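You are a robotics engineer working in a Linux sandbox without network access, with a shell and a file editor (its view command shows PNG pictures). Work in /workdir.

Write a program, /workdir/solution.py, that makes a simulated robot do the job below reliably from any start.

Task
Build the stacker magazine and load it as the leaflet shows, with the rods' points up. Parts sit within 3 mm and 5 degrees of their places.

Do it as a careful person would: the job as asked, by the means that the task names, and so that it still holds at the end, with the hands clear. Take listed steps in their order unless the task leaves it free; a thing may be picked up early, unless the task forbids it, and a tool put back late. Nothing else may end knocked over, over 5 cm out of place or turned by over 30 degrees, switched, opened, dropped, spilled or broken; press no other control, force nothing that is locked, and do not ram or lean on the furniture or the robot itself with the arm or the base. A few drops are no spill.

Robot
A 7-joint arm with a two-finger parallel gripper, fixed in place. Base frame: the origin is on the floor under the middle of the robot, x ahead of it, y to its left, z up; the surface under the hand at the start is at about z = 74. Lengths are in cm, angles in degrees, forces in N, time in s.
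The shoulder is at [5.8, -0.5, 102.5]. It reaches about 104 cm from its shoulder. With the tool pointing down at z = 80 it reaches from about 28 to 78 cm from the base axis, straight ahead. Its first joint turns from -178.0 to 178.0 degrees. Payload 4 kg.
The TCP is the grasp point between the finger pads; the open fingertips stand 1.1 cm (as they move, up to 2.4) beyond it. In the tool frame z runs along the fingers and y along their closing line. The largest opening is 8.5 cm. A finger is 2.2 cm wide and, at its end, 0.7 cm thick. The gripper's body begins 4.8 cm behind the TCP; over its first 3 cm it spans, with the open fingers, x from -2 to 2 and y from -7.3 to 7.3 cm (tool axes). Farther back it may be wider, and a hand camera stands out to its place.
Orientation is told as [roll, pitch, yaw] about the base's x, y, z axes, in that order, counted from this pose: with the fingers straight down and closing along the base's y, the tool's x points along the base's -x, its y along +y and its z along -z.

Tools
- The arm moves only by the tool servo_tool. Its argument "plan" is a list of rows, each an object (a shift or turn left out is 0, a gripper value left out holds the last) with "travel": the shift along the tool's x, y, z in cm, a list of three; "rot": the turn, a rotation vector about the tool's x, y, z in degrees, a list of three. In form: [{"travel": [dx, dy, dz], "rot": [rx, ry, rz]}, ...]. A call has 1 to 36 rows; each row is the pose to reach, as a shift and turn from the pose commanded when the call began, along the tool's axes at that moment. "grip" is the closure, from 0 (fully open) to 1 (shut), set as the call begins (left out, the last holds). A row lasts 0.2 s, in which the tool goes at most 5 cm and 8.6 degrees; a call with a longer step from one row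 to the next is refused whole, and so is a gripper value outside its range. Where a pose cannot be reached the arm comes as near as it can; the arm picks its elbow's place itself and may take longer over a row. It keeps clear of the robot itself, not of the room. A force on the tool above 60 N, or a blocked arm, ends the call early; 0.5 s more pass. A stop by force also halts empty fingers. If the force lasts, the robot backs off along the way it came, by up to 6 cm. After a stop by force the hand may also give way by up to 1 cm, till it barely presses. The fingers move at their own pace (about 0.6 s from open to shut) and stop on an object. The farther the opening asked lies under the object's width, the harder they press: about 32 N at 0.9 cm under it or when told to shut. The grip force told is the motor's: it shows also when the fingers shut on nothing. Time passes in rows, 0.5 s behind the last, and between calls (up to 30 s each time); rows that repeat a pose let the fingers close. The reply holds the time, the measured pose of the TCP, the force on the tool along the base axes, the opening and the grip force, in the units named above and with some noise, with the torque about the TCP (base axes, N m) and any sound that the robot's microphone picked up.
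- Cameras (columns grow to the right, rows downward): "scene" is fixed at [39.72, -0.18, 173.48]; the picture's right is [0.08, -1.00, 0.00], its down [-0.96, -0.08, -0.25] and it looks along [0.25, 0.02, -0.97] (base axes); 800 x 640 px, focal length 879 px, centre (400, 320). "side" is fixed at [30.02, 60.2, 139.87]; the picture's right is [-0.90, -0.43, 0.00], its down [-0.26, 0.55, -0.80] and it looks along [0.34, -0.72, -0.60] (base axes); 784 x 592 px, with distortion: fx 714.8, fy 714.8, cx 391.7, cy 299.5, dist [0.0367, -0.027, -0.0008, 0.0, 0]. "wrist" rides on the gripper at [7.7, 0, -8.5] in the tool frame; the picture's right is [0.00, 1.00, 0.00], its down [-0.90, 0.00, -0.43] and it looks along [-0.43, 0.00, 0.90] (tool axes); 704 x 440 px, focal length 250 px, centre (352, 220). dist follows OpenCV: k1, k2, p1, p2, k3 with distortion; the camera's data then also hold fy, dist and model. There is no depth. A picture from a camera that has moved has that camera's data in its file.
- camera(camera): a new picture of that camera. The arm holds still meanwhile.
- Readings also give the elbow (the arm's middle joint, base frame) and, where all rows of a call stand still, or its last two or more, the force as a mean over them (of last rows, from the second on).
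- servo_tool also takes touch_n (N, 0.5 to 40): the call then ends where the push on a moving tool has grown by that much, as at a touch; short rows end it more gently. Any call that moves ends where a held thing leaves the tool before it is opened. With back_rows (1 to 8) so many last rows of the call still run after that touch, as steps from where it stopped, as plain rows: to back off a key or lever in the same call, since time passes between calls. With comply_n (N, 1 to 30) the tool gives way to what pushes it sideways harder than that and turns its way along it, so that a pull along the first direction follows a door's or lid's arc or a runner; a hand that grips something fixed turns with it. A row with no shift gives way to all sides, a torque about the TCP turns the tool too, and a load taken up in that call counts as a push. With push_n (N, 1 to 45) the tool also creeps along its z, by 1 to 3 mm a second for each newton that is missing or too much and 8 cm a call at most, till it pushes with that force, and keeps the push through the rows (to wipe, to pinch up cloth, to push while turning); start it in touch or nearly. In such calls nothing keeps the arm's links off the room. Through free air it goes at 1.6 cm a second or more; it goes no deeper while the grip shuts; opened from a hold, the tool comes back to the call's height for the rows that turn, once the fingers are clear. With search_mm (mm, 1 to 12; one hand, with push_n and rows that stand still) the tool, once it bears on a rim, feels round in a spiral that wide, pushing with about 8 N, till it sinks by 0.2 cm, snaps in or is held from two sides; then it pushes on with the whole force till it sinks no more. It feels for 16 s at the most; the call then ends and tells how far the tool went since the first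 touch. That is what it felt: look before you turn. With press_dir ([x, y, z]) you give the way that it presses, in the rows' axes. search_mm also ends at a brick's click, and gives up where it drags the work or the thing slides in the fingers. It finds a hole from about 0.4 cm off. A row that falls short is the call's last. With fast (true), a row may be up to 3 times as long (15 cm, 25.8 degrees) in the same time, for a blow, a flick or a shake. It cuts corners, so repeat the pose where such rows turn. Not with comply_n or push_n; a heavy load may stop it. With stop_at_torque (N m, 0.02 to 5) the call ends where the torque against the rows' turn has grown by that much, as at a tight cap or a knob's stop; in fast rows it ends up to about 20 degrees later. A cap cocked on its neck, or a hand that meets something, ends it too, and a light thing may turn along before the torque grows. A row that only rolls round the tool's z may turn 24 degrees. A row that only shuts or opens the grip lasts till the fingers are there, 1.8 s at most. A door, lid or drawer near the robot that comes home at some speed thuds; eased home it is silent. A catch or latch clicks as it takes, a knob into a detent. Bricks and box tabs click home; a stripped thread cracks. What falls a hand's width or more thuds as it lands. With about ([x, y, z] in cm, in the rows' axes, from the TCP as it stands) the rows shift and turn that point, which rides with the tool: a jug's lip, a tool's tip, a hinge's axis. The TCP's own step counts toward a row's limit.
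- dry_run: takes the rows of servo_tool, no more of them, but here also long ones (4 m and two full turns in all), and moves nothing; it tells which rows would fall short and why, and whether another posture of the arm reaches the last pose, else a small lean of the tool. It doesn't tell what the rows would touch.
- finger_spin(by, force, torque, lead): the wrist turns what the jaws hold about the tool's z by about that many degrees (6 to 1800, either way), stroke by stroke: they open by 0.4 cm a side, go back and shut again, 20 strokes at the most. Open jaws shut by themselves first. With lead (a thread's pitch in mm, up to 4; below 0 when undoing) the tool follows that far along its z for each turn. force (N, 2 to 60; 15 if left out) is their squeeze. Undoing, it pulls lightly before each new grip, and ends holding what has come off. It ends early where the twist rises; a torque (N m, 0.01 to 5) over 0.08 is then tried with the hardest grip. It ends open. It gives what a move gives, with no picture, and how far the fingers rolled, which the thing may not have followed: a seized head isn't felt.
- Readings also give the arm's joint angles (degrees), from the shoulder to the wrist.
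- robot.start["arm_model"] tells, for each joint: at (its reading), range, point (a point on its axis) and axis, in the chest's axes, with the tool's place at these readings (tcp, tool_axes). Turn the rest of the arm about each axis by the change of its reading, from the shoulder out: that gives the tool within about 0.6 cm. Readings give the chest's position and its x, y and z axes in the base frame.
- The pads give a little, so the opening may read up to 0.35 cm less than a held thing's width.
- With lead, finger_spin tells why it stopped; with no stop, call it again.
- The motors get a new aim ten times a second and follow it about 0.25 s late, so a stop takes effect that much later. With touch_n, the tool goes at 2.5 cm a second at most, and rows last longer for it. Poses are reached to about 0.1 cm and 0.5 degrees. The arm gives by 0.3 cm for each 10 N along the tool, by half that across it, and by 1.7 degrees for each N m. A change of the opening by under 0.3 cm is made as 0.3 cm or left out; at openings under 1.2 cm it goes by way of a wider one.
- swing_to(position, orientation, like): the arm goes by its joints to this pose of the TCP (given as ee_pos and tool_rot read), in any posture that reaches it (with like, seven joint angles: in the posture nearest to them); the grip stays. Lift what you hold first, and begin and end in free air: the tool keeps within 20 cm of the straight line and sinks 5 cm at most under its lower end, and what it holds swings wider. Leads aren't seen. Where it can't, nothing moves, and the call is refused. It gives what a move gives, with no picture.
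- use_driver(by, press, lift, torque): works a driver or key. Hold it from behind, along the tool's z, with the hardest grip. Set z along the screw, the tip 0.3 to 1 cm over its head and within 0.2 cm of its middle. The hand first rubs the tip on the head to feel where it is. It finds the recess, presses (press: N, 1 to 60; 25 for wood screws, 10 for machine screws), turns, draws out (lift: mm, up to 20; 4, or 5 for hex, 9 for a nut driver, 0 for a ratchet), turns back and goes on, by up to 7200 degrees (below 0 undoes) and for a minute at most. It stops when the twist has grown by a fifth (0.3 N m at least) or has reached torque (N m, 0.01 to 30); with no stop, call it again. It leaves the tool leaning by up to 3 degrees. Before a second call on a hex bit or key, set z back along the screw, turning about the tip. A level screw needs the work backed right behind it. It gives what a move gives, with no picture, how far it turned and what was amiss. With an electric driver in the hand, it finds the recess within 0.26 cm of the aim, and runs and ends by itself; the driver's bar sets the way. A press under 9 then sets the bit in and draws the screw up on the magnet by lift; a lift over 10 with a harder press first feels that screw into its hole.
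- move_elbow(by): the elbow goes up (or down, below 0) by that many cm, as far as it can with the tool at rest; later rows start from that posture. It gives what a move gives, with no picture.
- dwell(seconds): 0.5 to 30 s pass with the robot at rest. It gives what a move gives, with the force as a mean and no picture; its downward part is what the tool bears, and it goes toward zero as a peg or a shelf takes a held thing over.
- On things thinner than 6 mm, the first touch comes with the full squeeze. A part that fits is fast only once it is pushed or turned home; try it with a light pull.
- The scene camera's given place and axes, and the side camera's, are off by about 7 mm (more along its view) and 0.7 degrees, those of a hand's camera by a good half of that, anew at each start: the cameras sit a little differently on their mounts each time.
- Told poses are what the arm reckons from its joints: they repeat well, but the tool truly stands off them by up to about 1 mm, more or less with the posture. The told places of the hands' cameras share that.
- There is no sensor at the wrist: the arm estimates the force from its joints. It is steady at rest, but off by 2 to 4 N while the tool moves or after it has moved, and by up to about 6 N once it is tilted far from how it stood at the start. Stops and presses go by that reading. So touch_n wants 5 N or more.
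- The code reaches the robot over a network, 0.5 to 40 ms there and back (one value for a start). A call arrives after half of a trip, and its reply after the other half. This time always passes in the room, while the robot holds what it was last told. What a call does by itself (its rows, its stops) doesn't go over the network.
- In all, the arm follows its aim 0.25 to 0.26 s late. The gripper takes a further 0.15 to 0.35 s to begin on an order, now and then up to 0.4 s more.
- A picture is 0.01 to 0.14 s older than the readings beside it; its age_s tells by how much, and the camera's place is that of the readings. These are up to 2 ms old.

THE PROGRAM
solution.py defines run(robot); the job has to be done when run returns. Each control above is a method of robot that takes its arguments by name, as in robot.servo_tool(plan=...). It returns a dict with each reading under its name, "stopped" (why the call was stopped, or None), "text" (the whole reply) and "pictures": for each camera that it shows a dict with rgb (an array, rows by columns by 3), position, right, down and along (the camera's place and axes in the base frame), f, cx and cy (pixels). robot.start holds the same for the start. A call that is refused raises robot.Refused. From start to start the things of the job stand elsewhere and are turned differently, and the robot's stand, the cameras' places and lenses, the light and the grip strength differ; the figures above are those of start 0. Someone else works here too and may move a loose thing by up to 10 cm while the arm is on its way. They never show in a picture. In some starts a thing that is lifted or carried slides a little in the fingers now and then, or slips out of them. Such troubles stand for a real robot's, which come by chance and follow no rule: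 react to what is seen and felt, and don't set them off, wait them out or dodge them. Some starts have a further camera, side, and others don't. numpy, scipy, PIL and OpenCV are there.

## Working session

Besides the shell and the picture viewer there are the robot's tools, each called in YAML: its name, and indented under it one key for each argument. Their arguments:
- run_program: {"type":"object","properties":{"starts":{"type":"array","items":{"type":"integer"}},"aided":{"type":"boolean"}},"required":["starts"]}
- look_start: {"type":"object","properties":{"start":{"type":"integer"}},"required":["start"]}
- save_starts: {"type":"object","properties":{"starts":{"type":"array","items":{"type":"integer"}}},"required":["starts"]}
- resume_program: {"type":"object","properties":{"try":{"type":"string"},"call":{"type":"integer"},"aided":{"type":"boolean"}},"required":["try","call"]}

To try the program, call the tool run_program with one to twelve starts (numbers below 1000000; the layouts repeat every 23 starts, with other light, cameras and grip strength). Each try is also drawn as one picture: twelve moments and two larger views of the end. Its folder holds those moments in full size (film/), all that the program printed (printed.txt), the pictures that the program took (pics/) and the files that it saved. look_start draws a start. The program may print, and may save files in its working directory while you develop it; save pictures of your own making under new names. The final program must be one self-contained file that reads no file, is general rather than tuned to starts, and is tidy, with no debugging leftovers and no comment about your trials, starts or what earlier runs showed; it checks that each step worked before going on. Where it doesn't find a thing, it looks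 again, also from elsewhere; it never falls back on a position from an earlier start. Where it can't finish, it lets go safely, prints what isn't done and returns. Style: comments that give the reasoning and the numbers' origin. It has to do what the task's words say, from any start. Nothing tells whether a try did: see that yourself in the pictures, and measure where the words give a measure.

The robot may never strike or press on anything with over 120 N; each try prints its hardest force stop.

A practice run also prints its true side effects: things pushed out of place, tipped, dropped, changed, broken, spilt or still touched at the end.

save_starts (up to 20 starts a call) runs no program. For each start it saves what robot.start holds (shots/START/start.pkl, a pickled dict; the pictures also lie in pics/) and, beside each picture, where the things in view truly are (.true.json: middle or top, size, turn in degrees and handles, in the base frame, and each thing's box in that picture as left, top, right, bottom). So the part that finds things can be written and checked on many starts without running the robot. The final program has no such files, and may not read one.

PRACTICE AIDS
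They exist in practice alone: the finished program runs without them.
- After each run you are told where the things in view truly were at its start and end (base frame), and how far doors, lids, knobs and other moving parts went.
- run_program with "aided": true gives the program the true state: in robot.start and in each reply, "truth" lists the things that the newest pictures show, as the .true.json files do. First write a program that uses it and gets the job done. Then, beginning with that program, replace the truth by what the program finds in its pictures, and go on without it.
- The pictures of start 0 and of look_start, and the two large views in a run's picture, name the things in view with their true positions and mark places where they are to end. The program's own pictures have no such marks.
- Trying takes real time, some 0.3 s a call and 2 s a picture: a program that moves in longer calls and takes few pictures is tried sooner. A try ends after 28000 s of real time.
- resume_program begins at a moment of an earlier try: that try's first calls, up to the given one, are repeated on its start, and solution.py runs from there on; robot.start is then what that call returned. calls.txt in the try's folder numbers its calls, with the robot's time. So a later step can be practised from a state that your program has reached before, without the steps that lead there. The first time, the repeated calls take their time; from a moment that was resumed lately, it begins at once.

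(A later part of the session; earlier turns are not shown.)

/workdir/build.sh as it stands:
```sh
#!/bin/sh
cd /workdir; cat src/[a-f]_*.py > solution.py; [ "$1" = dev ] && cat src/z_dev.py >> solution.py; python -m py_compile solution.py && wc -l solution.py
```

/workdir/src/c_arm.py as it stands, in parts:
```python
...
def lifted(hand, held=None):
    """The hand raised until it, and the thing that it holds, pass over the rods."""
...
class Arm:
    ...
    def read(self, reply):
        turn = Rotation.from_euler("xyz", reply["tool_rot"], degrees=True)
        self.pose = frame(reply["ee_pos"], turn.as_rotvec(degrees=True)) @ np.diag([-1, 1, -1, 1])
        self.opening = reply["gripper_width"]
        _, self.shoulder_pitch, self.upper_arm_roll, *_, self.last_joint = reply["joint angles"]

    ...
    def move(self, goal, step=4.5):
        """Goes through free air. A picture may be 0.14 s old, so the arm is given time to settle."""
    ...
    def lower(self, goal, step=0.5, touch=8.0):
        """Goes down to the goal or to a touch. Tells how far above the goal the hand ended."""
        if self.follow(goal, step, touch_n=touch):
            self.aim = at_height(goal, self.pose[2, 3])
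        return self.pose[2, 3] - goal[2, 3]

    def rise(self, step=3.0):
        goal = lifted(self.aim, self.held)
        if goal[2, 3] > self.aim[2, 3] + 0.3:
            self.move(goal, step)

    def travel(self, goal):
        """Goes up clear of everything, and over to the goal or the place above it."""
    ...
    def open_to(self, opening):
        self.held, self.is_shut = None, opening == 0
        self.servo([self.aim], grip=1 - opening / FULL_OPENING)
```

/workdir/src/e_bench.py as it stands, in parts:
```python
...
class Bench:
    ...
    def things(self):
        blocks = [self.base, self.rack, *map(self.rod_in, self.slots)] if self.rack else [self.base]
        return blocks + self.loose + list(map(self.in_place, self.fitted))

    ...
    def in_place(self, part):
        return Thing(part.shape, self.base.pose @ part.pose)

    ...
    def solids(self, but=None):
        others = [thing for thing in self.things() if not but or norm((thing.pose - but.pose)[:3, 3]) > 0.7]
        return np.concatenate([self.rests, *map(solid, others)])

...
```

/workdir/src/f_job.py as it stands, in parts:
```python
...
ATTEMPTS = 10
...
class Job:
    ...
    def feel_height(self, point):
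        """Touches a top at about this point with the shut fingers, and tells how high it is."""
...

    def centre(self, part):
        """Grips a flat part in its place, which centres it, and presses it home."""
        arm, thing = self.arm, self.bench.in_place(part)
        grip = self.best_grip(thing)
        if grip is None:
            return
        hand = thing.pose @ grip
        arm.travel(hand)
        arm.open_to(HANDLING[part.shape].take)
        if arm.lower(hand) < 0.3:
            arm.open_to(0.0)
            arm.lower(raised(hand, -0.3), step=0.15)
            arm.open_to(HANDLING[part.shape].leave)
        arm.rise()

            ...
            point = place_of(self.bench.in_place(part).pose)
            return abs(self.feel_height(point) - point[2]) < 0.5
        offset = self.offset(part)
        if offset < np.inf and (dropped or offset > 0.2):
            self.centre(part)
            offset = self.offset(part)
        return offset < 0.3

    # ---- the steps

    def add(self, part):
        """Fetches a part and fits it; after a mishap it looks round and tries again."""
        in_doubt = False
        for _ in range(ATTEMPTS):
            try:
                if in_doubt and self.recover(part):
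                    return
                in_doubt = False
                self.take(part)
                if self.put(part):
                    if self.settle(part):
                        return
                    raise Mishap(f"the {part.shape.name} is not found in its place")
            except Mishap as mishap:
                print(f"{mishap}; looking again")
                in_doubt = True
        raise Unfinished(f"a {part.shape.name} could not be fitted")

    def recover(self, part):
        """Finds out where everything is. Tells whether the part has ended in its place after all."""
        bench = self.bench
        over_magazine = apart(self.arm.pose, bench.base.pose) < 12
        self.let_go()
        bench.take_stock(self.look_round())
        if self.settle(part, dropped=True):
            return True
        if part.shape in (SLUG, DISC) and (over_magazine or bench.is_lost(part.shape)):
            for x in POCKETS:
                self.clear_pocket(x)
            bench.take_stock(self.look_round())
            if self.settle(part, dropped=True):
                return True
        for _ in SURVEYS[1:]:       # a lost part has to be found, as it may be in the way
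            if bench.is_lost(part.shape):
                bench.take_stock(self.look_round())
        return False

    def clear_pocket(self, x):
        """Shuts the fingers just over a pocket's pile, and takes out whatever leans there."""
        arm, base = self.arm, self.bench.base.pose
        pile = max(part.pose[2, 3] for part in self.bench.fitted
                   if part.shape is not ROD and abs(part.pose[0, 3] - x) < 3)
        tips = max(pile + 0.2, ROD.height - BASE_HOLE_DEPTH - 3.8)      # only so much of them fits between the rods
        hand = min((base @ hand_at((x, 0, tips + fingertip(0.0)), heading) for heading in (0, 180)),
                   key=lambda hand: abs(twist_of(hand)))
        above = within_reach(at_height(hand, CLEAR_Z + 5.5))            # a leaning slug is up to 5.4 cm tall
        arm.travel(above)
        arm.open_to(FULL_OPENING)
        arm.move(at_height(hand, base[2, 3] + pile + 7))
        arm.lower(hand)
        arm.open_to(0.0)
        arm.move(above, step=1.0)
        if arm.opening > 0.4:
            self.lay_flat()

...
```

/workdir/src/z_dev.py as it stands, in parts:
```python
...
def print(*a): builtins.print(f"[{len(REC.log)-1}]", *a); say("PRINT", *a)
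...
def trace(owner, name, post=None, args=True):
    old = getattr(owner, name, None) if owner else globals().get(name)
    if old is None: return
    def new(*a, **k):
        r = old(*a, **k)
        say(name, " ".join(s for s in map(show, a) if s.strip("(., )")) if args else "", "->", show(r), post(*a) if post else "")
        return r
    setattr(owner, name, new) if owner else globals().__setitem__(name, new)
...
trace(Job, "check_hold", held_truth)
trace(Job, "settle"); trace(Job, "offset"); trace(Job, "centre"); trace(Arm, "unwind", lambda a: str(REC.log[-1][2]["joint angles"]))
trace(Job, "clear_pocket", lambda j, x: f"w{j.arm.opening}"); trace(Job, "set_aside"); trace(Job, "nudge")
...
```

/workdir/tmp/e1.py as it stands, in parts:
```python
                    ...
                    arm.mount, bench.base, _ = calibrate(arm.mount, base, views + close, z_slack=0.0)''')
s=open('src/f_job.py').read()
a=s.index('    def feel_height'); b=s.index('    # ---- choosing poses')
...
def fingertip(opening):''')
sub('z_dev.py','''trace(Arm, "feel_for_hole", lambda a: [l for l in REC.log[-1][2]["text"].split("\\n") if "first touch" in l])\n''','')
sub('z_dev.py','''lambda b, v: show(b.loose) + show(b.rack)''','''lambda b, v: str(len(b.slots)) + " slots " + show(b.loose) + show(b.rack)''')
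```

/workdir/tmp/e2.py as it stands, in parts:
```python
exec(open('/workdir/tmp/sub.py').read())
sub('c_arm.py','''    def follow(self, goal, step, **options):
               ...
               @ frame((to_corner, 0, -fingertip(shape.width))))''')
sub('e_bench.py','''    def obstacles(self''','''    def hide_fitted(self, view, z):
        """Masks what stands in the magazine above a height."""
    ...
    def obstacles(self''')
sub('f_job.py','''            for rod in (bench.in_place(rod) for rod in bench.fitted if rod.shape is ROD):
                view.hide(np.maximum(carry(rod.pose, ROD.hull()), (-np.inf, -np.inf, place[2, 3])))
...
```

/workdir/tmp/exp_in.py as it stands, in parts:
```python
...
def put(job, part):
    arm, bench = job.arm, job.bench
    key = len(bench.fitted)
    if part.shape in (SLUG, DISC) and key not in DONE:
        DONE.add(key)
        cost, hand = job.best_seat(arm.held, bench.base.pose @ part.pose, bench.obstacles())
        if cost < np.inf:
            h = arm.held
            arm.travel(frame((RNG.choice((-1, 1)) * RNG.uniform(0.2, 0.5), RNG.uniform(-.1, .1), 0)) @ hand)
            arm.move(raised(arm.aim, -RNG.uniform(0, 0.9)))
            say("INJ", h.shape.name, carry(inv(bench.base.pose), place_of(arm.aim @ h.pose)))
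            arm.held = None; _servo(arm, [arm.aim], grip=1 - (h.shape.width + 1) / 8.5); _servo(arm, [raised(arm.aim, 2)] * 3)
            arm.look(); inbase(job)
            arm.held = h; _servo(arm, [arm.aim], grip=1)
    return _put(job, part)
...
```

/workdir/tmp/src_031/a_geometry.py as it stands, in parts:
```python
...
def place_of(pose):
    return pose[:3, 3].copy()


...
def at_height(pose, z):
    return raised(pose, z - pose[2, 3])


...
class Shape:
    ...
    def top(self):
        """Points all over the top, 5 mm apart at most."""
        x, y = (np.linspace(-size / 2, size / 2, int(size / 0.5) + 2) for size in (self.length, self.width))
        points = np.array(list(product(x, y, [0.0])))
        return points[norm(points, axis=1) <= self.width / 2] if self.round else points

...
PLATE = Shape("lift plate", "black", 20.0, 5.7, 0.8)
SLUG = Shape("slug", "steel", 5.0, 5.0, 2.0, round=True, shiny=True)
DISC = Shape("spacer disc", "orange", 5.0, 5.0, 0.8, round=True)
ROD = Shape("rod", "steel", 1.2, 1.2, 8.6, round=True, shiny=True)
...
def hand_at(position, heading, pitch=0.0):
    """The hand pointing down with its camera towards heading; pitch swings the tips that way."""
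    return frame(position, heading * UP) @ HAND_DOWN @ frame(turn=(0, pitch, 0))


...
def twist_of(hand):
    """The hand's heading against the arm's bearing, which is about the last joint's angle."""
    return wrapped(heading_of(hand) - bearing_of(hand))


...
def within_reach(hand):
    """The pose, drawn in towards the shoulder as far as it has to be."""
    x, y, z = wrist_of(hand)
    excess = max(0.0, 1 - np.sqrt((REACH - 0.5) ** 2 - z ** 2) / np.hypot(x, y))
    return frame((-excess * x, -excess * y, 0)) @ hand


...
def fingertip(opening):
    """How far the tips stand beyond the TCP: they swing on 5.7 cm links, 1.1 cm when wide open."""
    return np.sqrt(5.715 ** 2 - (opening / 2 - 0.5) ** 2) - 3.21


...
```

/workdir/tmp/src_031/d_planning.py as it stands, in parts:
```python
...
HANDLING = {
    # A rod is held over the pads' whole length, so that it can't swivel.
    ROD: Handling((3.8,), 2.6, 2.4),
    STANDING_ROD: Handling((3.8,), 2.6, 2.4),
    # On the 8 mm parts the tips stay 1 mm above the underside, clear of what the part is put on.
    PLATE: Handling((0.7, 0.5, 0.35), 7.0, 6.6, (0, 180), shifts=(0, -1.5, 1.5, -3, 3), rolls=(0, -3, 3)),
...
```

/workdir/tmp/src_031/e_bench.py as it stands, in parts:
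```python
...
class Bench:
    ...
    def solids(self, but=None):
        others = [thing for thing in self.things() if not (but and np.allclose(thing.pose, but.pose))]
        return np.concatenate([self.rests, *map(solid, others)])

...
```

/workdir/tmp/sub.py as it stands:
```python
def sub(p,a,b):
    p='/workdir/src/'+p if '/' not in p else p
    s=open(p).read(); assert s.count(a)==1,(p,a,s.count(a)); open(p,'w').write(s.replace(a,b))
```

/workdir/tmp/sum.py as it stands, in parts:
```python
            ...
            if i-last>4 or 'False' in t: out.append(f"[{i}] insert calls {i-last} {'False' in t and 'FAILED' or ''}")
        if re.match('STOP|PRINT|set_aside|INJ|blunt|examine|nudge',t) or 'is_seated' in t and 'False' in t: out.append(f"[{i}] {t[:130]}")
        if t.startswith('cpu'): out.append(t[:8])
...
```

```bash
cd /workdir; for s in 2009 2001 2004; do echo == $s; grep -E "INJ|STATE|offset|centre|settle s|STOP|clear|PRINT" runs/035_start$s/log.txt | sed -E 's/spacer disc/disc/; s/h-?[0-9]+l0.0//; s/\(.(slug|disc).,/(\1/g' | awk 'NR>1' | cut -c1-250 | tail -n +$( [ $s = 2009 ] && echo 1 || echo 16 ); done | head -130
```

```text
== 2009
[165  319] STATE []
[177  341] INJ slug [-2.59  0.32  9.94]
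[180  344] STATE [(slug [-2.7, 0.0, 3.1], 0)]
[181  345] PRINT the slug slipped out of the fingers; looking again
[195  370] offset slug@[-2.6  0.   2.8] -> 0.02 
[195  370] STATE [(slug [-2.7, 0.0, 3.1], 0)]
[203  387] centre slug@[-2.6  0.   2.8] -> None 
[205  388] offset slug@[-2.6  0.   2.8] -> 0.03 
[205  388] STATE [(slug [-2.7, 0.0, 3.1], 0)]
[205  388] settle slug@[-2.6  0.   2.8] -> True 
[217  409] INJ slug [ 2.62 -0.5   9.38]
[220  411] STATE [(slug [2.3, 0.8, 4.6], 90), (slug [-2.7, 0.0, 3.1], 0)]
[221  413] PRINT the slug slipped out of the fingers; looking again
[237  442] offset slug@[2.6 0.  2.8] -> inf 
[237  442] STATE [(slug [2.3, 0.8, 4.6], 90), (slug [-2.7, 0.0, 3.1], 0)]
[237  442] settle slug@[2.6 0.  2.8] -> False 
[243  452] clear_pocket -2.60 -> None w0.0
[259  489] clear_pocket 2.60 -> None w0.0
[275  514] offset slug@[2.6 0.  2.8] -> inf 
[275  514] STATE [(slug [-2.7, 0.0, 3.1], 0)]
[275  514] settle slug@[2.6 0.  2.8] -> False 
[293  546] offset slug@[2.6 0.  2.8] -> 0.00 
[293  546] STATE [(slug [2.7, 0.0, 3.1], 0), (slug [-2.7, 0.0, 3.1], 0)]
[293  546] settle slug@[2.6 0.  2.8] -> True 
[305  567] INJ disc [-2.53  0.23  8.46]
[308  569] STATE [(slug [2.7, 0.0, 3.1], 0), (disc [-2.6, -0.1, 4.5], 0), (slug [-2.7, 0.0, 3.1], 0)]
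[309  571] PRINT the disc slipped out of the fingers; looking again
[323  594] offset disc@[-2.6  0.   3.6] -> 0.02 
[323  594] STATE [(slug [2.7, 0.0, 3.1], 0), (disc [-2.6, -0.1, 4.5], 0), (slug [-2.7, 0.0, 3.1], 0)]
[331  611] centre disc@[-2.6  0.   3.6] -> None 
[333  612] offset disc@[-2.6  0.   3.6] -> 0.01 
[333  612] STATE [(slug [2.7, 0.0, 3.1], 0), (disc [-2.6, 0.0, 4.5], 0), (slug [-2.7, 0.0, 3.1], 0)]
[333  612] settle disc@[-2.6  0.   3.6] -> True 
[345  633] INJ disc [2.66 0.47 7.99]
[348  635] STATE [(slug [2.7, 0.0, 3.1], 0), (disc [-2.6, 0.0, 4.5], 0), (slug [-2.7, 0.0, 3.1], 0), (disc [2.6, -0.1, 4.5], 0)]
[349  637] PRINT the disc slipped out of the fingers; looking again
[362  655] offset disc@[2.6 0.  3.6] -> 0.03 
[362  655] STATE [(slug [2.7, 0.0, 3.1], 0), (disc [-2.6, 0.0, 4.5], 0), (slug [-2.7, 0.0, 3.1], 0), (disc [2.6, -0.1, 4.5], 0)]
[369  667] centre disc@[2.6 0.  3.6] -> None 
[371  668] offset disc@[2.6 0.  3.6] -> 0.07 
[371  668] STATE [(slug [2.7, 0.0, 3.1], 0), (disc [-2.6, 0.0, 4.5], 0), (slug [-2.7, 0.0, 3.1], 0), (disc [2.6, 0.0, 4.5], 0)]
[371  668] settle disc@[2.6 0.  3.6] -> True 
[383  690] INJ slug [-2.57  0.3   9.67]
[386  692] STATE [(slug [2.7, 0.0, 3.1], 0), (slug [-2.6, 0.4, 5.9], 0), (disc [-2.6, 0.0, 4.5], 0), (slug [-2.7, 0.0, 3.1], 0), (disc [2.6, 0.0, 4.5], 0)]
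[387  694] PRINT the slug slipped out of the fingers; looking again
[401  718] offset slug@[-2.6  0.   5.6] -> 0.46 
[401  718] STATE [(slug [2.7, 0.0, 3.1], 0), (slug [-2.6, 0.4, 5.9], 0), (disc [-2.6, 0.0, 4.5], 0), (slug [-2.7, 0.0, 3.1], 0), (disc [2.6, 0.0, 4.5], 0)]
[409  734] centre slug@[-2.6  0.   5.6] -> None 
[411  735] offset slug@[-2.6  0.   5.6] -> 0.01 
[411  735] STATE [(slug [2.7, 0.0, 3.1], 0), (slug [-2.6, 0.0, 5.9], 0), (disc [-2.6, -0.2, 4.5], 0), (slug [-2.7, 0.0, 3.1], 0), (disc [2.6, 0.0, 4.5], 0)]
[411  735] settle slug@[-2.6  0.   5.6] -> True 
[423  756] INJ slug [ 2.56 -0.27  9.41]
[426  758] STATE [(slug [2.7, 0.1, 3.1], 0), (slug [-2.7, 0.0, 5.9], 0), (disc [-2.7, -0.2, 4.5], 0), (slug [2.6, -0.3, 5.9], 0), (slug [-2.7, 0.0, 3.1], 0), (disc [2.6, 0.2, 4.5], 0)]
[427  760] PRINT the slug slipped out of the fingers; looking again
[442  789] offset slug@[2.6 0.  5.6] -> 0.30 
[442  789] STATE [(slug [2.7, 0.1, 3.1], 0), (slug [-2.7, 0.0, 5.9], 0), (disc [-2.7, -0.2, 4.5], 0), (slug [2.6, -0.3, 5.9], 0), (slug [-2.7, 0.0, 3.1], 0), (disc [2.6, 0.2, 4.5], 0)]
[449  800] centre slug@[2.6 0.  5.6] -> None 
[451  801] offset slug@[2.6 0.  5.6] -> 0.00 
[451  801] STATE [(slug [2.7, 0.1, 3.1], 0), (slug [-2.7, 0.0, 5.9], 0), (disc [-2.6, -0.2, 4.5], 0), (slug [2.5, 0.0, 5.9], 0), (slug [-2.7, 0.0, 3.1], 0), (disc [2.6, 0.4, 4.5], 0)]
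[451  801] settle slug@[2.6 0.  5.6] -> True 
[451  801] PRINT The magazine is built and loaded.
== 2001
[233  431] centre slug@[2.6 0.  2.8] -> None 
[235  433] offset slug@[2.6 0.  2.8] -> 0.11 
[235  433] STATE [(slug [-2.6, 0.0, 3.1], 0), (slug [2.6, 0.1, 3.1], 0)]
[235  433] settle slug@[2.6 0.  2.8] -> True 
[247  455] INJ disc [-2.66 -0.28  8.18]
[250  457] STATE [(disc [-2.7, -0.1, 4.5], 0), (slug [-2.6, 0.0, 3.1], 0), (slug [2.6, 0.1, 3.1], 0)]
[251  458] PRINT the disc slipped out of the fingers; looking again
[265  481] offset disc@[-2.6  0.   3.6] -> 0.13 
[265  481] STATE [(disc [-2.7, -0.1, 4.5], 0), (slug [-2.6, 0.0, 3.1], 0), (slug [2.6, 0.1, 3.1], 0)]
[273  499] centre disc@[-2.6  0.   3.6] -> None 
[275  500] offset disc@[-2.6  0.   3.6] -> 0.04 
[275  500] STATE [(disc [-2.7, 0.1, 4.5], 0), (slug [-2.6, 0.0, 3.1], 0), (slug [2.6, 0.1, 3.1], 0)]
[275  500] settle disc@[-2.6  0.   3.6] -> True 
[309  558] offset disc@[2.6 0.  3.6] -> 0.05 
[309  558] STATE [(disc [-2.7, 0.1, 4.5], 0), (slug [-2.6, 0.0, 3.1], 0), (slug [2.6, 0.1, 3.1], 0), (disc [2.6, 0.1, 4.5], 0)]
[309  558] settle disc@[2.6 0.  3.6] -> True 
[317  572] PRINT the fingers did not shut on the slug; looking again
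[335  602] offset slug@[-2.6  0.   5.6] -> inf 
[335  602] STATE [(disc [-2.7, 0.1, 4.5], 0), (slug [-2.6, 0.0, 3.1], 0), (slug [2.6, 0.1, 3.1], 0), (disc [2.6, 0.1, 4.5], 0)]
[335  602] settle slug@[-2.6  0.   5.6] -> False 
[347  623] INJ slug [-2.57 -0.3   9.98]
[350  626] STATE [(slug [-2.6, -0.3, 5.9], 0), (disc [-2.6, 0.0, 4.5], 0), (slug [-2.6, 0.1, 3.1], 0), (slug [2.6, 0.1, 3.1], 0), (disc [2.6, 0.1, 4.5], 0)]
[351  627] PRINT the slug slipped out of the fingers; looking again
[365  652] offset slug@[-2.6  0.   5.6] -> 0.29 
[365  652] STATE [(slug [-2.6, -0.3, 5.9], 0), (disc [-2.6, 0.0, 4.5], 0), (slug [-2.6, 0.1, 3.1], 0), (slug [2.6, 0.1, 3.1], 0), (disc [2.6, 0.1, 4.5], 0)]
[373  668] centre slug@[-2.6  0.   5.6] -> None 
[375  669] offset slug@[-2.6  0.   5.6] -> 0.01 
[375  669] STATE [(slug [-2.6, 0.0, 5.9], 0), (disc [-2.6, 0.1, 4.5], 0), (slug [-2.6, 0.1, 3.1], 0), (slug [2.6, 0.1, 3.1], 0), (disc [2.6, 0.1, 4.5], 0)]
[375  669] settle slug@[-2.6  0.   5.6] -> True 
[387  691] INJ slug [ 2.55 -0.3   9.74]
[390  693] STATE [(slug [2.6, -0.2, 5.9], 0), (slug [-2.6, 0.0, 5.9], 0), (disc [-2.6, 0.2, 4.5], 0), (slug [-2.6, 0.1, 3.1], 0), (slug [2.6, 0.1, 3.1], 0), (disc [2.6, 0.1, 4.5], 0)]
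[391  695] PRINT the slug slipped out of the fingers; looking again
[404  714] offset slug@[2.6 0.  5.6] -> 0.28 
[404  714] STATE [(slug [2.6, -0.2, 5.9], 0), (slug [-2.6, 0.0, 5.9], 0), (disc [-2.6, 0.2, 4.5], 0), (slug [-2.6, 0.1, 3.1], 0), (slug [2.6, 0.1, 3.1], 0), (disc [2.6, 0.1, 4.5], 0)]
[411  726] centre slug@[2.6 0.  5.6] -> None 
[413  727] offset slug@[2.6 0.  5.6] -> 0.02 
[413  727] STATE [(slug [2.6, 0.0, 5.9], 0), (slug [-2.6, 0.0, 5.9], 0), (disc [-2.6, 0.1, 4.5], 0), (slug [-2.6, 0.1, 3.1], 0), (slug [2.6, 0.1, 3.1], 0), (disc [2.6, 0.2, 4.5], 0)]
[413  727] settle slug@[2.6 0.  5.6] -> True 
[413  727] PRINT The magazine is built and loaded.
== 2004
[244  449] centre slug@[2.6 0.  2.8] -> None 
[246  450] offset slug@[2.6 0.  2.8] -> 0.01 
[246  450] STATE [(slug [-2.7, 0.0, 3.1], 0), (slug [2.6, 0.0, 3.1], 0)]
[246  450] settle slug@[2.6 0.  2.8] -> True 
[279  504] offset disc@[-2.6  0.   3.6] -> 0.02 
[279  504] STATE [(slug [-2.7, 0.0, 3.1], 0), (slug [2.6, 0.0, 3.1], 0), (disc [-2.6, 0.0, 4.5], 0)]
[279  504] settle disc@[-2.6  0.   3.6] -> True 
[313  565] offset disc@[2.6 0.  3.6] -> 0.03 
[313  565] STATE [(slug [-2.7, 0.0, 3.1], 0), (slug [2.6, 0.0, 3.1], 0), (disc [2.5, 0.1, 4.5], 0), (disc [-2.6, 0.0, 4.5], 0)]
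[313  565] settle disc@[2.6 0.  3.6] -> True 
[324  583] STOP stopped in row 4: the held thing left the tool; the commanded pose is now the measured one
[324  583] PRINT the slug slipped out of the fingers; looking again
[340  607] offset slug@[-2.6  0.   5.6] -> inf 
[340  607] STATE [(slug [-2.7, 0.0, 3.1], 0), (slug [2.6, 0.0, 3.1], 0), (disc [2.5, 0.1, 4.5], 0), (disc [-2.6, 0.0, 4.5], 0)]
[340  607] settle slug@[-2.6  0.   5.6] -> False 
[358  637] offset slug@[-2.6  0.   5.6] -> 0.03 
[358  637] STATE [(slug [-2.7, 0.0, 3.1], 0), (slug [2.6, 0.0, 3.1], 0), (disc [2.5, 0.1, 4.5], 0), (slug [-2.6, 0.0, 5.9], 0), (disc [-2.6, 0.0, 4.5], 0)]
[358  637] settle slug@[-2.6  0.   5.6] -> True 
[370  659] INJ slug [ 2.7  -0.36  9.31]
[373  661] STATE [(slug [-2.7, 0.0, 3.1], 0), (slug [2.6, 0.0, 3.1], 0), (disc [2.5, 0.1, 4.5], 0), (slug [2.6, -0.2, 5.9], 0), (slug [-2.6, 0.0, 5.9], 0), (disc [-2.6, 0.0, 4.5], 0)]
[374  663] PRINT the slug slipped out of the fingers; looking again
[388  688] offset slug@[2.6 0.  5.6] -> 0.25 
[388  688] STATE [(slug [-2.7, 0.0, 3.1], 0), (slug [2.6, 0.0, 3.1], 0), (disc [2.5, 0.1, 4.5], 0), (slug [2.6, -0.2, 5.9], 0), (slug [-2.6, 0.0, 5.9], 0), (disc [-2.6, 0.0, 4.5], 0)]
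[396  704] centre slug@[2.6 0.  5.6] -> None 
[398  705] offset slug@[2.6 0.  5.6] -> 0.07 
[398  705] STATE [(slug [-2.7, 0.0, 3.1], 0), (slug [2.6, 0.0, 3.1], 0), (disc [2.5, 0.2, 4.5], 0), (slug [2.6, 0.1, 5.9], 0), (slug [-2.6, 0.0, 5.9], 0), (disc [-2.6, 0.0, 4.5], 0)]
[398  705] settle slug@[2.6 0.  5.6] -> True 
```

```bash
cd /workdir; python - <<'E'
exec(open('/workdir/tmp/sub.py').read())
sub('e_bench.py','''        others = [thing for thing in self.things() if not but or norm((thing.pose - but.pose)[:3, 3]) > 0.7]
''','''        others = [thing for thing in self.things() if not (but and np.allclose(thing.pose, but.pose))]
''')
s=open('src/f_job.py').read()
a=s.index('    def centre(self, part):'); b=s.index('    # ---- the steps')
s=s[:a]+'''    def at_pocket(self, x, z):
        """The upright hand over a pocket, closing through the gaps between its rods; z counts from the base's top."""
        return min((self.bench.base.pose @ hand_at((x, 0, z), heading) for heading in (0, 180)),
                   key=lambda hand: abs(twist_of(hand)))

    def square_up(self, x):
        """Shuts the pads round a pocket's whole pile. Centring one part alone would drag the one under it."""
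        arm, ways = self.arm, HANDLING[SLUG]
        hand = self.at_pocket(x, PLATE.height + SLUG.height - ways.depths[0] + fingertip(SLUG.width))
        arm.travel(within_reach(lifted(hand)))
        arm.open_to(ways.take)
        arm.move(at_height(hand, arm.aim[2, 3]))
        if arm.lower(hand) < 0.3:
            arm.open_to(0.0)
            arm.open_to(ways.leave)
        arm.rise()

    def settle(self, part, shaken):
        """Tells whether a part sits in its place, after squaring up the piles if need be.

        The rods give so much that a falling slug or disc can leave any part of a pile 4 mm to one side.
        """
        if part.shape is ROD:       # its point mirrors too much to be seen for sure
            point = place_of(self.bench.in_place(part).pose)
            return abs(self.feel_height(point) - point[2]) < 0.5
        offset = self.offset(part)
        if part.shape is not PLATE and offset < np.inf and (shaken or offset > 0.2):
            for x in {other.pose[0, 3] for other in (*self.bench.fitted, part) if other.shape in (SLUG, DISC)}:
                self.square_up(x)
            offset = self.offset(part)
        return offset < 0.3

'''+s[b:]
s=s.replace('self.settle(part, dropped=True)','self.settle(part, shaken=True)')
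open('src/f_job.py','w').write(s)
sub('f_job.py','''        in_doubt = False
        for _ in range(ATTEMPTS):
''','''        in_doubt = False
        for attempt in range(ATTEMPTS):
''')
sub('f_job.py','if self.settle(part):','if self.settle(part, shaken=attempt > 0):')
sub('f_job.py','''        hand = min((base @ hand_at((x, 0, tips + fingertip(0.0)), heading) for heading in (0, 180)),
                   key=lambda hand: abs(twist_of(hand)))
''','''        hand = self.at_pocket(x, tips + fingertip(0.0))
''')
sub('z_dev.py','trace(Job, "centre")','trace(Job, "square_up")')
sub('/workdir/tmp/sum.py',"'is_seated' in t","'settle' in t")
E
sed -i 's/RNG.uniform(0.2, 0.5)/RNG.uniform(0.25, 0.45)/' tmp/exp_in.py; sh tmp/mkexp.sh tmp/exp_in.py
```

```text
1704 solution.py
```

run_program:
  starts: [2004,2009,1031,1024]
  aided: true

```text
start 2004: the program ran to its end; ended at 776 s after 448 calls; force stops 0; side effects: none; picture: runs/036_start2004/film.png
truly, at the start (base frame, cm): guide rod middle [56.9, 29.2, 78.9], turned -77.0 degrees; guide rod middle [57.9, 24.7, 78.9], turned -77.0 degrees; guide rod middle [59.0, 20.2, 78.9], turned -77.0 degrees; guide rod middle [61.6, 30.3, 78.9], turned -77.0 degrees; guide rod middle [62.6, 25.8, 78.9], turned -77.0 degrees; guide rod middle [63.7, 21.3, 78.9], turned -77.0 degrees; lift plate middle [63.9, 4.5, 75.6], turned -96.0 degrees; sawn slug middle [53.2, 10.5, 75.0], turned -81.0 degrees; sawn slug middle [65.5, -12.8, 75.0], turned -8.0 degrees; spacer disc middle [77.5, -12.9, 75.6], turned -110.0 degrees; sawn slug middle [87.1, -20.6, 75.0], turned 134.0 degrees; sawn slug middle [65.2, -25.5, 75.0], turned 105.0 degrees; spacer disc middle [74.7, -20.7, 75.6], turned -110.0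 degrees; magazine base middle [74.5, 5.0, 75.3], turned -90.0 degrees; pad rest middle [76.1, -16.8, 74.6], turned -110.0 degrees; rod block middle [60.3, 25.2, 75.5], turned -77.0 degrees
truly, at the end (base frame, cm): guide rod middle [76.3, -0.2, 79.1], turned -74.0 degrees; guide rod middle [76.3, 5.0, 79.1], turned -118.0 degrees; guide rod middle [76.3, 10.2, 79.1], turned -120.0 degrees; guide rod middle [72.7, -0.2, 79.1], turned -105.0 degrees; guide rod middle [72.7, 5.0, 79.1], turned -152.0 degrees; guide rod middle [72.7, 10.2, 79.1], turned -135.0 degrees; lift plate middle [74.5, 5.0, 77.0], turned -90.0 degrees; sawn slug middle [74.5, 7.6, 78.4], turned -7.0 degrees; sawn slug middle [74.5, 2.4, 78.4], turned 97.0 degrees; spacer disc middle [74.5, 2.5, 79.8], turned -35.0 degrees; sawn slug middle [74.5, 2.5, 81.2], turned -124.0 degrees; sawn slug middle [74.5, 7.7, 81.2], turned -126.0 degrees; spacer disc middle [74.5, 7.7, 79.8], turned 25.0 degrees; magazine base middle [74.5, 5.0, 75.3], turned -90.0 degrees; plate rest middle [63.9, 4.5, 74.6], turned -96.0 degrees; rod block middle [60.3, 25.2, 75.5], turned -77.0 degrees
[180] the slug slipped out of the fingers; looking again
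[220] the slug slipped out of the fingers; looking again
[319] the spacer disc slipped out of the fingers; looking again
[369] the slug slipped out of the fingers; looking again
[416] the slug slipped out of the fingers; looking again
[447] The magazine is built and loaded.

start 2009: the program ran to its end; ended at 782 s after 445 calls; force stops 0; side effects: none; picture: runs/036_start2009/film.png
truly, at the start (base frame, cm): guide rod middle [46.1, 26.2, 78.9], turned -79.0 degrees; guide rod middle [47.0, 21.7, 78.9], turned -79.0 degrees; guide rod middle [47.9, 17.2, 78.9], turned -79.0 degrees; guide rod middle [50.9, 27.1, 78.9], turned -79.0 degrees; guide rod middle [51.7, 22.6, 78.9], turned -79.0 degrees; guide rod middle [52.6, 18.1, 78.9], turned -79.0 degrees; lift plate middle [44.2, -5.2, 74.4], turned 93.0 degrees; sawn slug middle [54.8, -32.8, 75.0], turned -20.0 degrees; sawn slug middle [79.4, 3.3, 75.0], turned -111.0 degrees; spacer disc middle [76.5, -15.5, 75.6], turned -85.0 degrees; sawn slug middle [85.0, -25.6, 75.0], turned 25.0 degrees; sawn slug middle [53.6, -15.6, 75.0], turned 139.0 degrees; spacer disc middle [77.2, -23.9, 75.6], turned -85.0 degrees; plate rest middle [52.5, 0.0, 74.6], turned -90.0 degrees; magazine base middle [64.5, 0.0, 75.3], turned -90.0 degrees; rod block middle [49.4, 22.2, 75.5], turned -79.0 degrees
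truly, at the end (base frame, cm): guide rod middle [66.3, -5.2, 79.1], turned -151.0 degrees; guide rod middle [66.3, 0.0, 79.1], turned -178.0 degrees; guide rod middle [66.3, 5.2, 79.1], turned -134.0 degrees; guide rod middle [62.7, -5.2, 79.1], turned -105.0 degrees; guide rod middle [62.7, 0.0, 79.1], turned -151.0 degrees; guide rod middle [62.7, 5.2, 79.1], turned -153.0 degrees; lift plate middle [64.5, 0.0, 77.0], turned -90.0 degrees; sawn slug middle [64.5, -2.6, 78.4], turned -83.0 degrees; sawn slug middle [64.5, 2.6, 81.2], turned -25.0 degrees; spacer disc middle [64.5, 2.6, 79.8], turned -23.0 degrees; sawn slug middle [64.5, -2.6, 81.2], turned -54.0 degrees; sawn slug middle [64.5, 2.6, 78.4], turned -114.0 degrees; spacer disc middle [64.5, -2.5, 79.8], turned -145.0 degrees; magazine base middle [64.5, 0.0, 75.3], turned -90.0 degrees; plate rest middle [52.5, 0.0, 74.6], turned -90.0 degrees; rod block middle [49.4, 22.2, 75.5], turned -79.0 degrees
[180] the slug slipped out of the fingers; looking again
[220] the slug slipped out of the fingers; looking again
[269] the spacer disc slipped out of the fingers; looking again
[316] the spacer disc slipped out of the fingers; looking again
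[367] the slug slipped out of the fingers; looking again
[414] the slug slipped out of the fingers; looking again
[444] The magazine is built and loaded.

start 1031: the program ran to its end; ended at 850 s after 494 calls; force stops 0; side effects: none; picture: runs/036_start1031/film.png
truly, at the start (base frame, cm): guide rod middle [52.1, 41.3, 78.9], turned -95.0 degrees; guide rod middle [51.6, 36.7, 78.9], turned -95.0 degrees; guide rod middle [51.2, 32.1, 78.9], turned -95.0 degrees; guide rod middle [56.8, 40.8, 78.9], turned -95.0 degrees; guide rod middle [56.4, 36.2, 78.9], turned -95.0 degrees; guide rod middle [56.0, 31.7, 78.9], turned -95.0 degrees; lift plate middle [44.3, 17.3, 75.1], turned -72.0 degrees; sawn slug middle [41.5, -0.7, 75.0], turned 1.0 degrees; sawn slug middle [56.6, -20.8, 75.0], turned 95.0 degrees; spacer disc middle [66.3, -6.4, 75.6], turned -104.0 degrees; sawn slug middle [48.0, -18.9, 75.0], turned 36.0 degrees; sawn slug middle [50.3, -7.1, 75.0], turned -135.0 degrees; spacer disc middle [64.2, -14.6, 75.6], turned -104.0 degrees; pad rest middle [65.2, -10.5, 74.6], turned -104.0 degrees; magazine base middle [59.5, 15.0, 75.3], turned -90.0 degrees; plate rest middle [47.7, 18.3, 74.6], turned -86.0 degrees
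truly, at the end (base frame, cm): guide rod middle [57.7, 20.2, 79.1], turned -119.0 degrees; guide rod middle [61.3, 15.0, 79.1], turned -91.0 degrees; guide rod middle [61.3, 20.2, 79.1], turned -120.0 degrees; guide rod middle [57.7, 9.8, 79.1], turned -135.0 degrees; guide rod middle [57.7, 15.0, 79.1], turned -150.0 degrees; guide rod middle [61.3, 9.8, 79.1], turned -104.0 degrees; lift plate middle [59.5, 15.0, 77.0], turned -90.0 degrees; sawn slug middle [59.4, 17.6, 78.4], turned 89.0 degrees; sawn slug middle [59.5, 12.4, 81.2], turned -157.0 degrees; spacer disc middle [59.5, 12.4, 79.8], turned 64.0 degrees; sawn slug middle [59.4, 17.6, 81.2], turned 157.0 degrees; sawn slug middle [59.5, 12.4, 78.4], turned -31.0 degrees; spacer disc middle [59.4, 17.7, 79.8], turned 53.0 degrees; magazine base middle [59.5, 15.0, 75.3], turned -90.0 degrees; leaflet middle [78.7, 25.0, 87.3], turned -90.0 degrees; plate rest middle [47.7, 18.3, 74.6], turned -86.0 degrees
[178] the slug slipped out of the fingers; looking again
[218] the slug slipped out of the fingers; looking again
[273] the spacer disc slipped out of the fingers; looking again
[323] the spacer disc slipped out of the fingers; looking again
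[373] the slug slipped out of the fingers; looking again
[415] the slug slipped out of the fingers; looking again
[441] the slug slipped out of the fingers; looking again
[493] The magazine is built and loaded.

start 1024: the program ran to its end; ended at 768 s after 445 calls; force stops 0; side effects: none; picture: runs/036_start1024/film.png
truly, at the start (base frame, cm): guide rod middle [51.3, 33.8, 78.9], turned -118.0 degrees; guide rod middle [49.1, 29.7, 78.9], turned -118.0 degrees; guide rod middle [47.0, 25.6, 78.9], turned -118.0 degrees; guide rod middle [55.5, 31.5, 78.9], turned -118.0 degrees; guide rod middle [53.4, 27.5, 78.9], turned -118.0 degrees; guide rod middle [51.2, 23.4, 78.9], turned -118.0 degrees; lift plate middle [43.0, 3.3, 75.6], turned -102.0 degrees; sawn slug middle [72.3, 3.1, 75.0], turned 177.0 degrees; sawn slug middle [55.0, -26.6, 75.0], turned 75.0 degrees; spacer disc middle [63.4, -18.0, 75.6], turned -89.0 degrees; sawn slug middle [54.6, -12.6, 75.0], turned 120.0 degrees; sawn slug middle [71.4, -33.3, 75.0], turned -151.0 degrees; spacer disc middle [63.7, -26.4, 75.6], turned -89.0 degrees; magazine base middle [59.5, 5.0, 75.3], turned -90.0 degrees; pad rest middle [63.6, -22.2, 74.6], turned -89.0 degrees
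truly, at the end (base frame, cm): guide rod middle [57.7, 5.0, 79.1], turned -135.0 degrees; guide rod middle [61.3, -0.2, 79.1], turned 180.0 degrees; guide rod middle [61.3, 10.2, 79.1], turned -121.0 degrees; guide rod middle [57.7, -0.2, 79.1], turned -151.0 degrees; guide rod middle [57.7, 10.2, 79.1], turned -135.0 degrees; guide rod middle [61.3, 5.0, 79.1], turned -105.0 degrees; lift plate middle [59.5, 5.0, 77.0], turned -90.0 degrees; sawn slug middle [59.5, 7.6, 81.2], turned -98.0 degrees; sawn slug middle [59.5, 2.4, 78.4], turned -168.0 degrees; spacer disc middle [59.5, 7.7, 79.8], turned 53.0 degrees; sawn slug middle [59.5, 7.6, 78.4], turned -134.0 degrees; sawn slug middle [59.5, 2.5, 81.2], turned -31.0 degrees; spacer disc middle [59.5, 2.4, 79.8], turned 64.0 degrees; magazine base middle [59.5, 5.0, 75.3], turned -90.0 degrees; plate rest middle [43.0, 3.3, 74.6], turned -102.0 degrees; rod block middle [51.3, 28.6, 75.5], turned -118.0 degrees
[179] the slug slipped out of the fingers; looking again
[219] the slug slipped out of the fingers; looking again
[269] the spacer disc slipped out of the fingers; looking again
[316] the spacer disc slipped out of the fingers; looking again
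[366] the slug slipped out of the fingers; looking again
[413] the slug slipped out of the fingers; looking again
[444] The magazine is built and loaded.
```

```bash
cd /workdir; awk -F'[][]' '$2+0>=309 && $2+0<=346' runs/035_start2001/log.txt | grep -v STATE | cut -c1-200; python - <<'E'
import pickle
L=pickle.load(open('/workdir/runs/035_start2001/calls.pkl','rb'))
for i in range(310,319):
    n,k,r=L[i]; print(i,n,r.get('ee_pos'),r.get('gripper_width'),r.get('gripper_force'),k.get('grip'),r.get('stopped'),[t['centre'] for t in (r.get('truth') or []) if 'slug' in t['name']] if n=='camera' else '')
E
python tmp/sum.py 036 | grep -v "INJ\|slipped\|False" | cut -c1-200
```

```text
[309  558] offset spacer disc@[2.6 0.  3.6]h0l0.0 -> 0.05 
[309  558] settle spacer disc@[2.6 0.  3.6]h0l0.0 -> True 
[309  558] choose  -> slug@[75.69  5.09 76.01]h0l0.0 
[312  563] refresh slug@[75.63  5.06 76.01]h0l0.0 -> True sup 1.00 TRUE [75.6, 5.0, 75.0] y140.0 t0
[314  567] refresh slug@[75.63  5.06 76.01]h0l0.0 -> True sup 0.88 TRUE [75.6, 5.0, 75.0] y140.0 t0
[314  567] refresh slug@[75.63  5.06 76.01]h0l0.0 -> True sup 0.94 TRUE [75.6, 5.0, 75.0] y140.0 t0
[317  572] PRINT the fingers did not shut on the slug; looking again
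[327  584] take_stock  -> None 0 slots [0, 0, 0, 0]()
[335  602] offset slug@[-2.6  0.   5.6]h0l0.0 -> inf 
[335  602] settle slug@[-2.6  0.   5.6]h0l0.0 -> False 
[335  602] choose  -> slug@[75.66 -6.29 76.01]h0l0.0 
[338  607] refresh slug@[75.6  -6.34 76.01]h0l0.0 -> True sup 1.00 TRUE [75.6, -6.4, 75.0] y-113.0 t0
[340  611] refresh slug@[75.6  -6.34 76.01]h0l0.0 -> True sup 0.96 TRUE [75.6, -6.4, 75.0] y-113.0 t0
[340  611] refresh slug@[75.6  -6.34 76.01]h0l0.0 -> True sup 0.96 TRUE [75.6, -6.4, 75.0] y-113.0 t0
[344  617] take  -> None w4.96
310 servo_tool [64.53, -2.53, 86.98] 6.83 0.1 0.20000000000000007 None 
311 servo_tool [75.67, 5.06, 86.99] 6.87 0.1 None None 
312 camera None None None None None [[75.6, 5.0, 75.0], [75.6, -6.4, 75.0], [64.5, 2.6, 78.4], [64.6, -2.6, 78.4]]
313 servo_tool [75.66, 5.09, 79.93] 6.83 0.0 None None 
314 camera None None None None None [[75.6, 5.0, 75.0], [75.6, -6.4, 75.0], [64.5, 2.6, 78.4], [64.6, -2.6, 78.4]]
315 servo_tool [75.67, 5.1, 79.95] 6.83 0.1 None None 
316 servo_tool [75.64, 5.09, 76.82] 6.83 0.1 None None 
317 servo_tool [75.63, 5.09, 76.82] 0.0 23.2 1.0 None 
318 servo_tool [75.63, 5.09, 76.82] 1.5 0.1 0.8235294117647058 None 
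```

```bash
cd /workdir; python - <<'E'
import pickle
L=pickle.load(open('/workdir/runs/035_start2001/calls.pkl','rb'))
for i in range(314,328):
    n,k,r=L[i]; print(i,n,r.get('t'),r.get('ee_pos'),r.get('tool_rot'),r.get('gripper_width'),[t['centre'] for t in (r.get('truth') or []) if 'slug' in t['name']])
E
```

```text
314 camera None None None None [[75.6, 5.0, 75.0], [75.6, -6.4, 75.0], [64.5, 2.6, 78.4], [64.6, -2.6, 78.4]]
315 servo_tool 568.1 [75.67, 5.1, 79.95] [0.2, -0.1, 179.8] 6.83 [[80.4, -0.7, 75.0], [75.6, -6.4, 75.0], [64.5, 2.6, 78.4], [64.6, -2.6, 78.4]]
316 servo_tool 570.0 [75.64, 5.09, 76.82] [0.0, 0.3, -179.7] 6.83 [[80.4, -0.7, 75.0], [75.6, -6.4, 75.0], [64.5, 2.6, 78.4], [64.6, -2.6, 78.4]]
317 servo_tool 571.8 [75.63, 5.09, 76.82] [0.0, 0.3, -179.7] 0.0 [[80.4, -0.7, 75.0], [75.6, -6.4, 75.0], [64.5, 2.6, 78.4], [64.6, -2.6, 78.4]]
318 servo_tool 572.9 [75.63, 5.09, 76.82] [0.0, 0.3, -179.7] 1.5 [[80.4, -0.7, 75.0], [75.6, -6.4, 75.0], [64.5, 2.6, 78.4], [64.6, -2.6, 78.4]]
319 servo_tool 574.6 [75.62, 5.09, 87.03] [0.1, 0.3, -179.7] 1.5 [[80.4, -0.7, 75.0], [75.6, -6.4, 75.0], [64.5, 2.6, 78.4], [64.6, -2.6, 78.4]]
320 servo_tool 578.0 [54.89, 29.97, 100.05] [0.3, 0.2, -89.8] 1.5 [[80.4, -0.7, 75.0], [75.6, -6.4, 75.0], [64.5, 2.6, 78.4], [64.6, -2.6, 78.4]]
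321 camera None None None None [[80.4, -0.7, 75.0], [75.6, -6.4, 75.0], [64.5, 2.6, 78.4], [64.6, -2.6, 78.4]]
322 servo_tool 580.0 [54.97, 7.93, 100.0] [0.0, -0.2, -89.9] 1.5 [[80.4, -0.7, 75.0], [75.6, -6.4, 75.0], [64.5, 2.6, 78.4], [64.6, -2.6, 78.4]]
323 camera None None None None [[80.4, -0.7, 75.0], [75.6, -6.4, 75.0], [64.5, 2.6, 78.4], [64.6, -2.6, 78.4]]
324 servo_tool 582.0 [55.01, -14.03, 99.94] [-0.1, 0.0, -89.9] 1.5 [[80.4, -0.7, 75.0], [75.6, -6.4, 75.0], [64.5, 2.6, 78.4], [64.6, -2.6, 78.4]]
325 camera None None None None [[80.4, -0.7, 75.0], [75.6, -6.4, 75.0], [64.5, 2.6, 78.4], [64.6, -2.6, 78.4]]
326 servo_tool 584.0 [54.99, -36.01, 99.88] [-0.2, 0.0, -90.0] 1.5 [[80.4, -0.7, 75.0], [75.6, -6.4, 75.0], [64.5, 2.6, 78.4], [64.6, -2.6, 78.4]]
327 camera None None None None [[80.4, -0.7, 75.0], [75.6, -6.4, 75.0], [64.5, 2.6, 78.4], [64.6, -2.6, 78.4]]
```

```bash
cd /workdir; ./build.sh dev; rm -rf tmp/src_037; cp -r src tmp/src_037
```

```text
1704 solution.py
```

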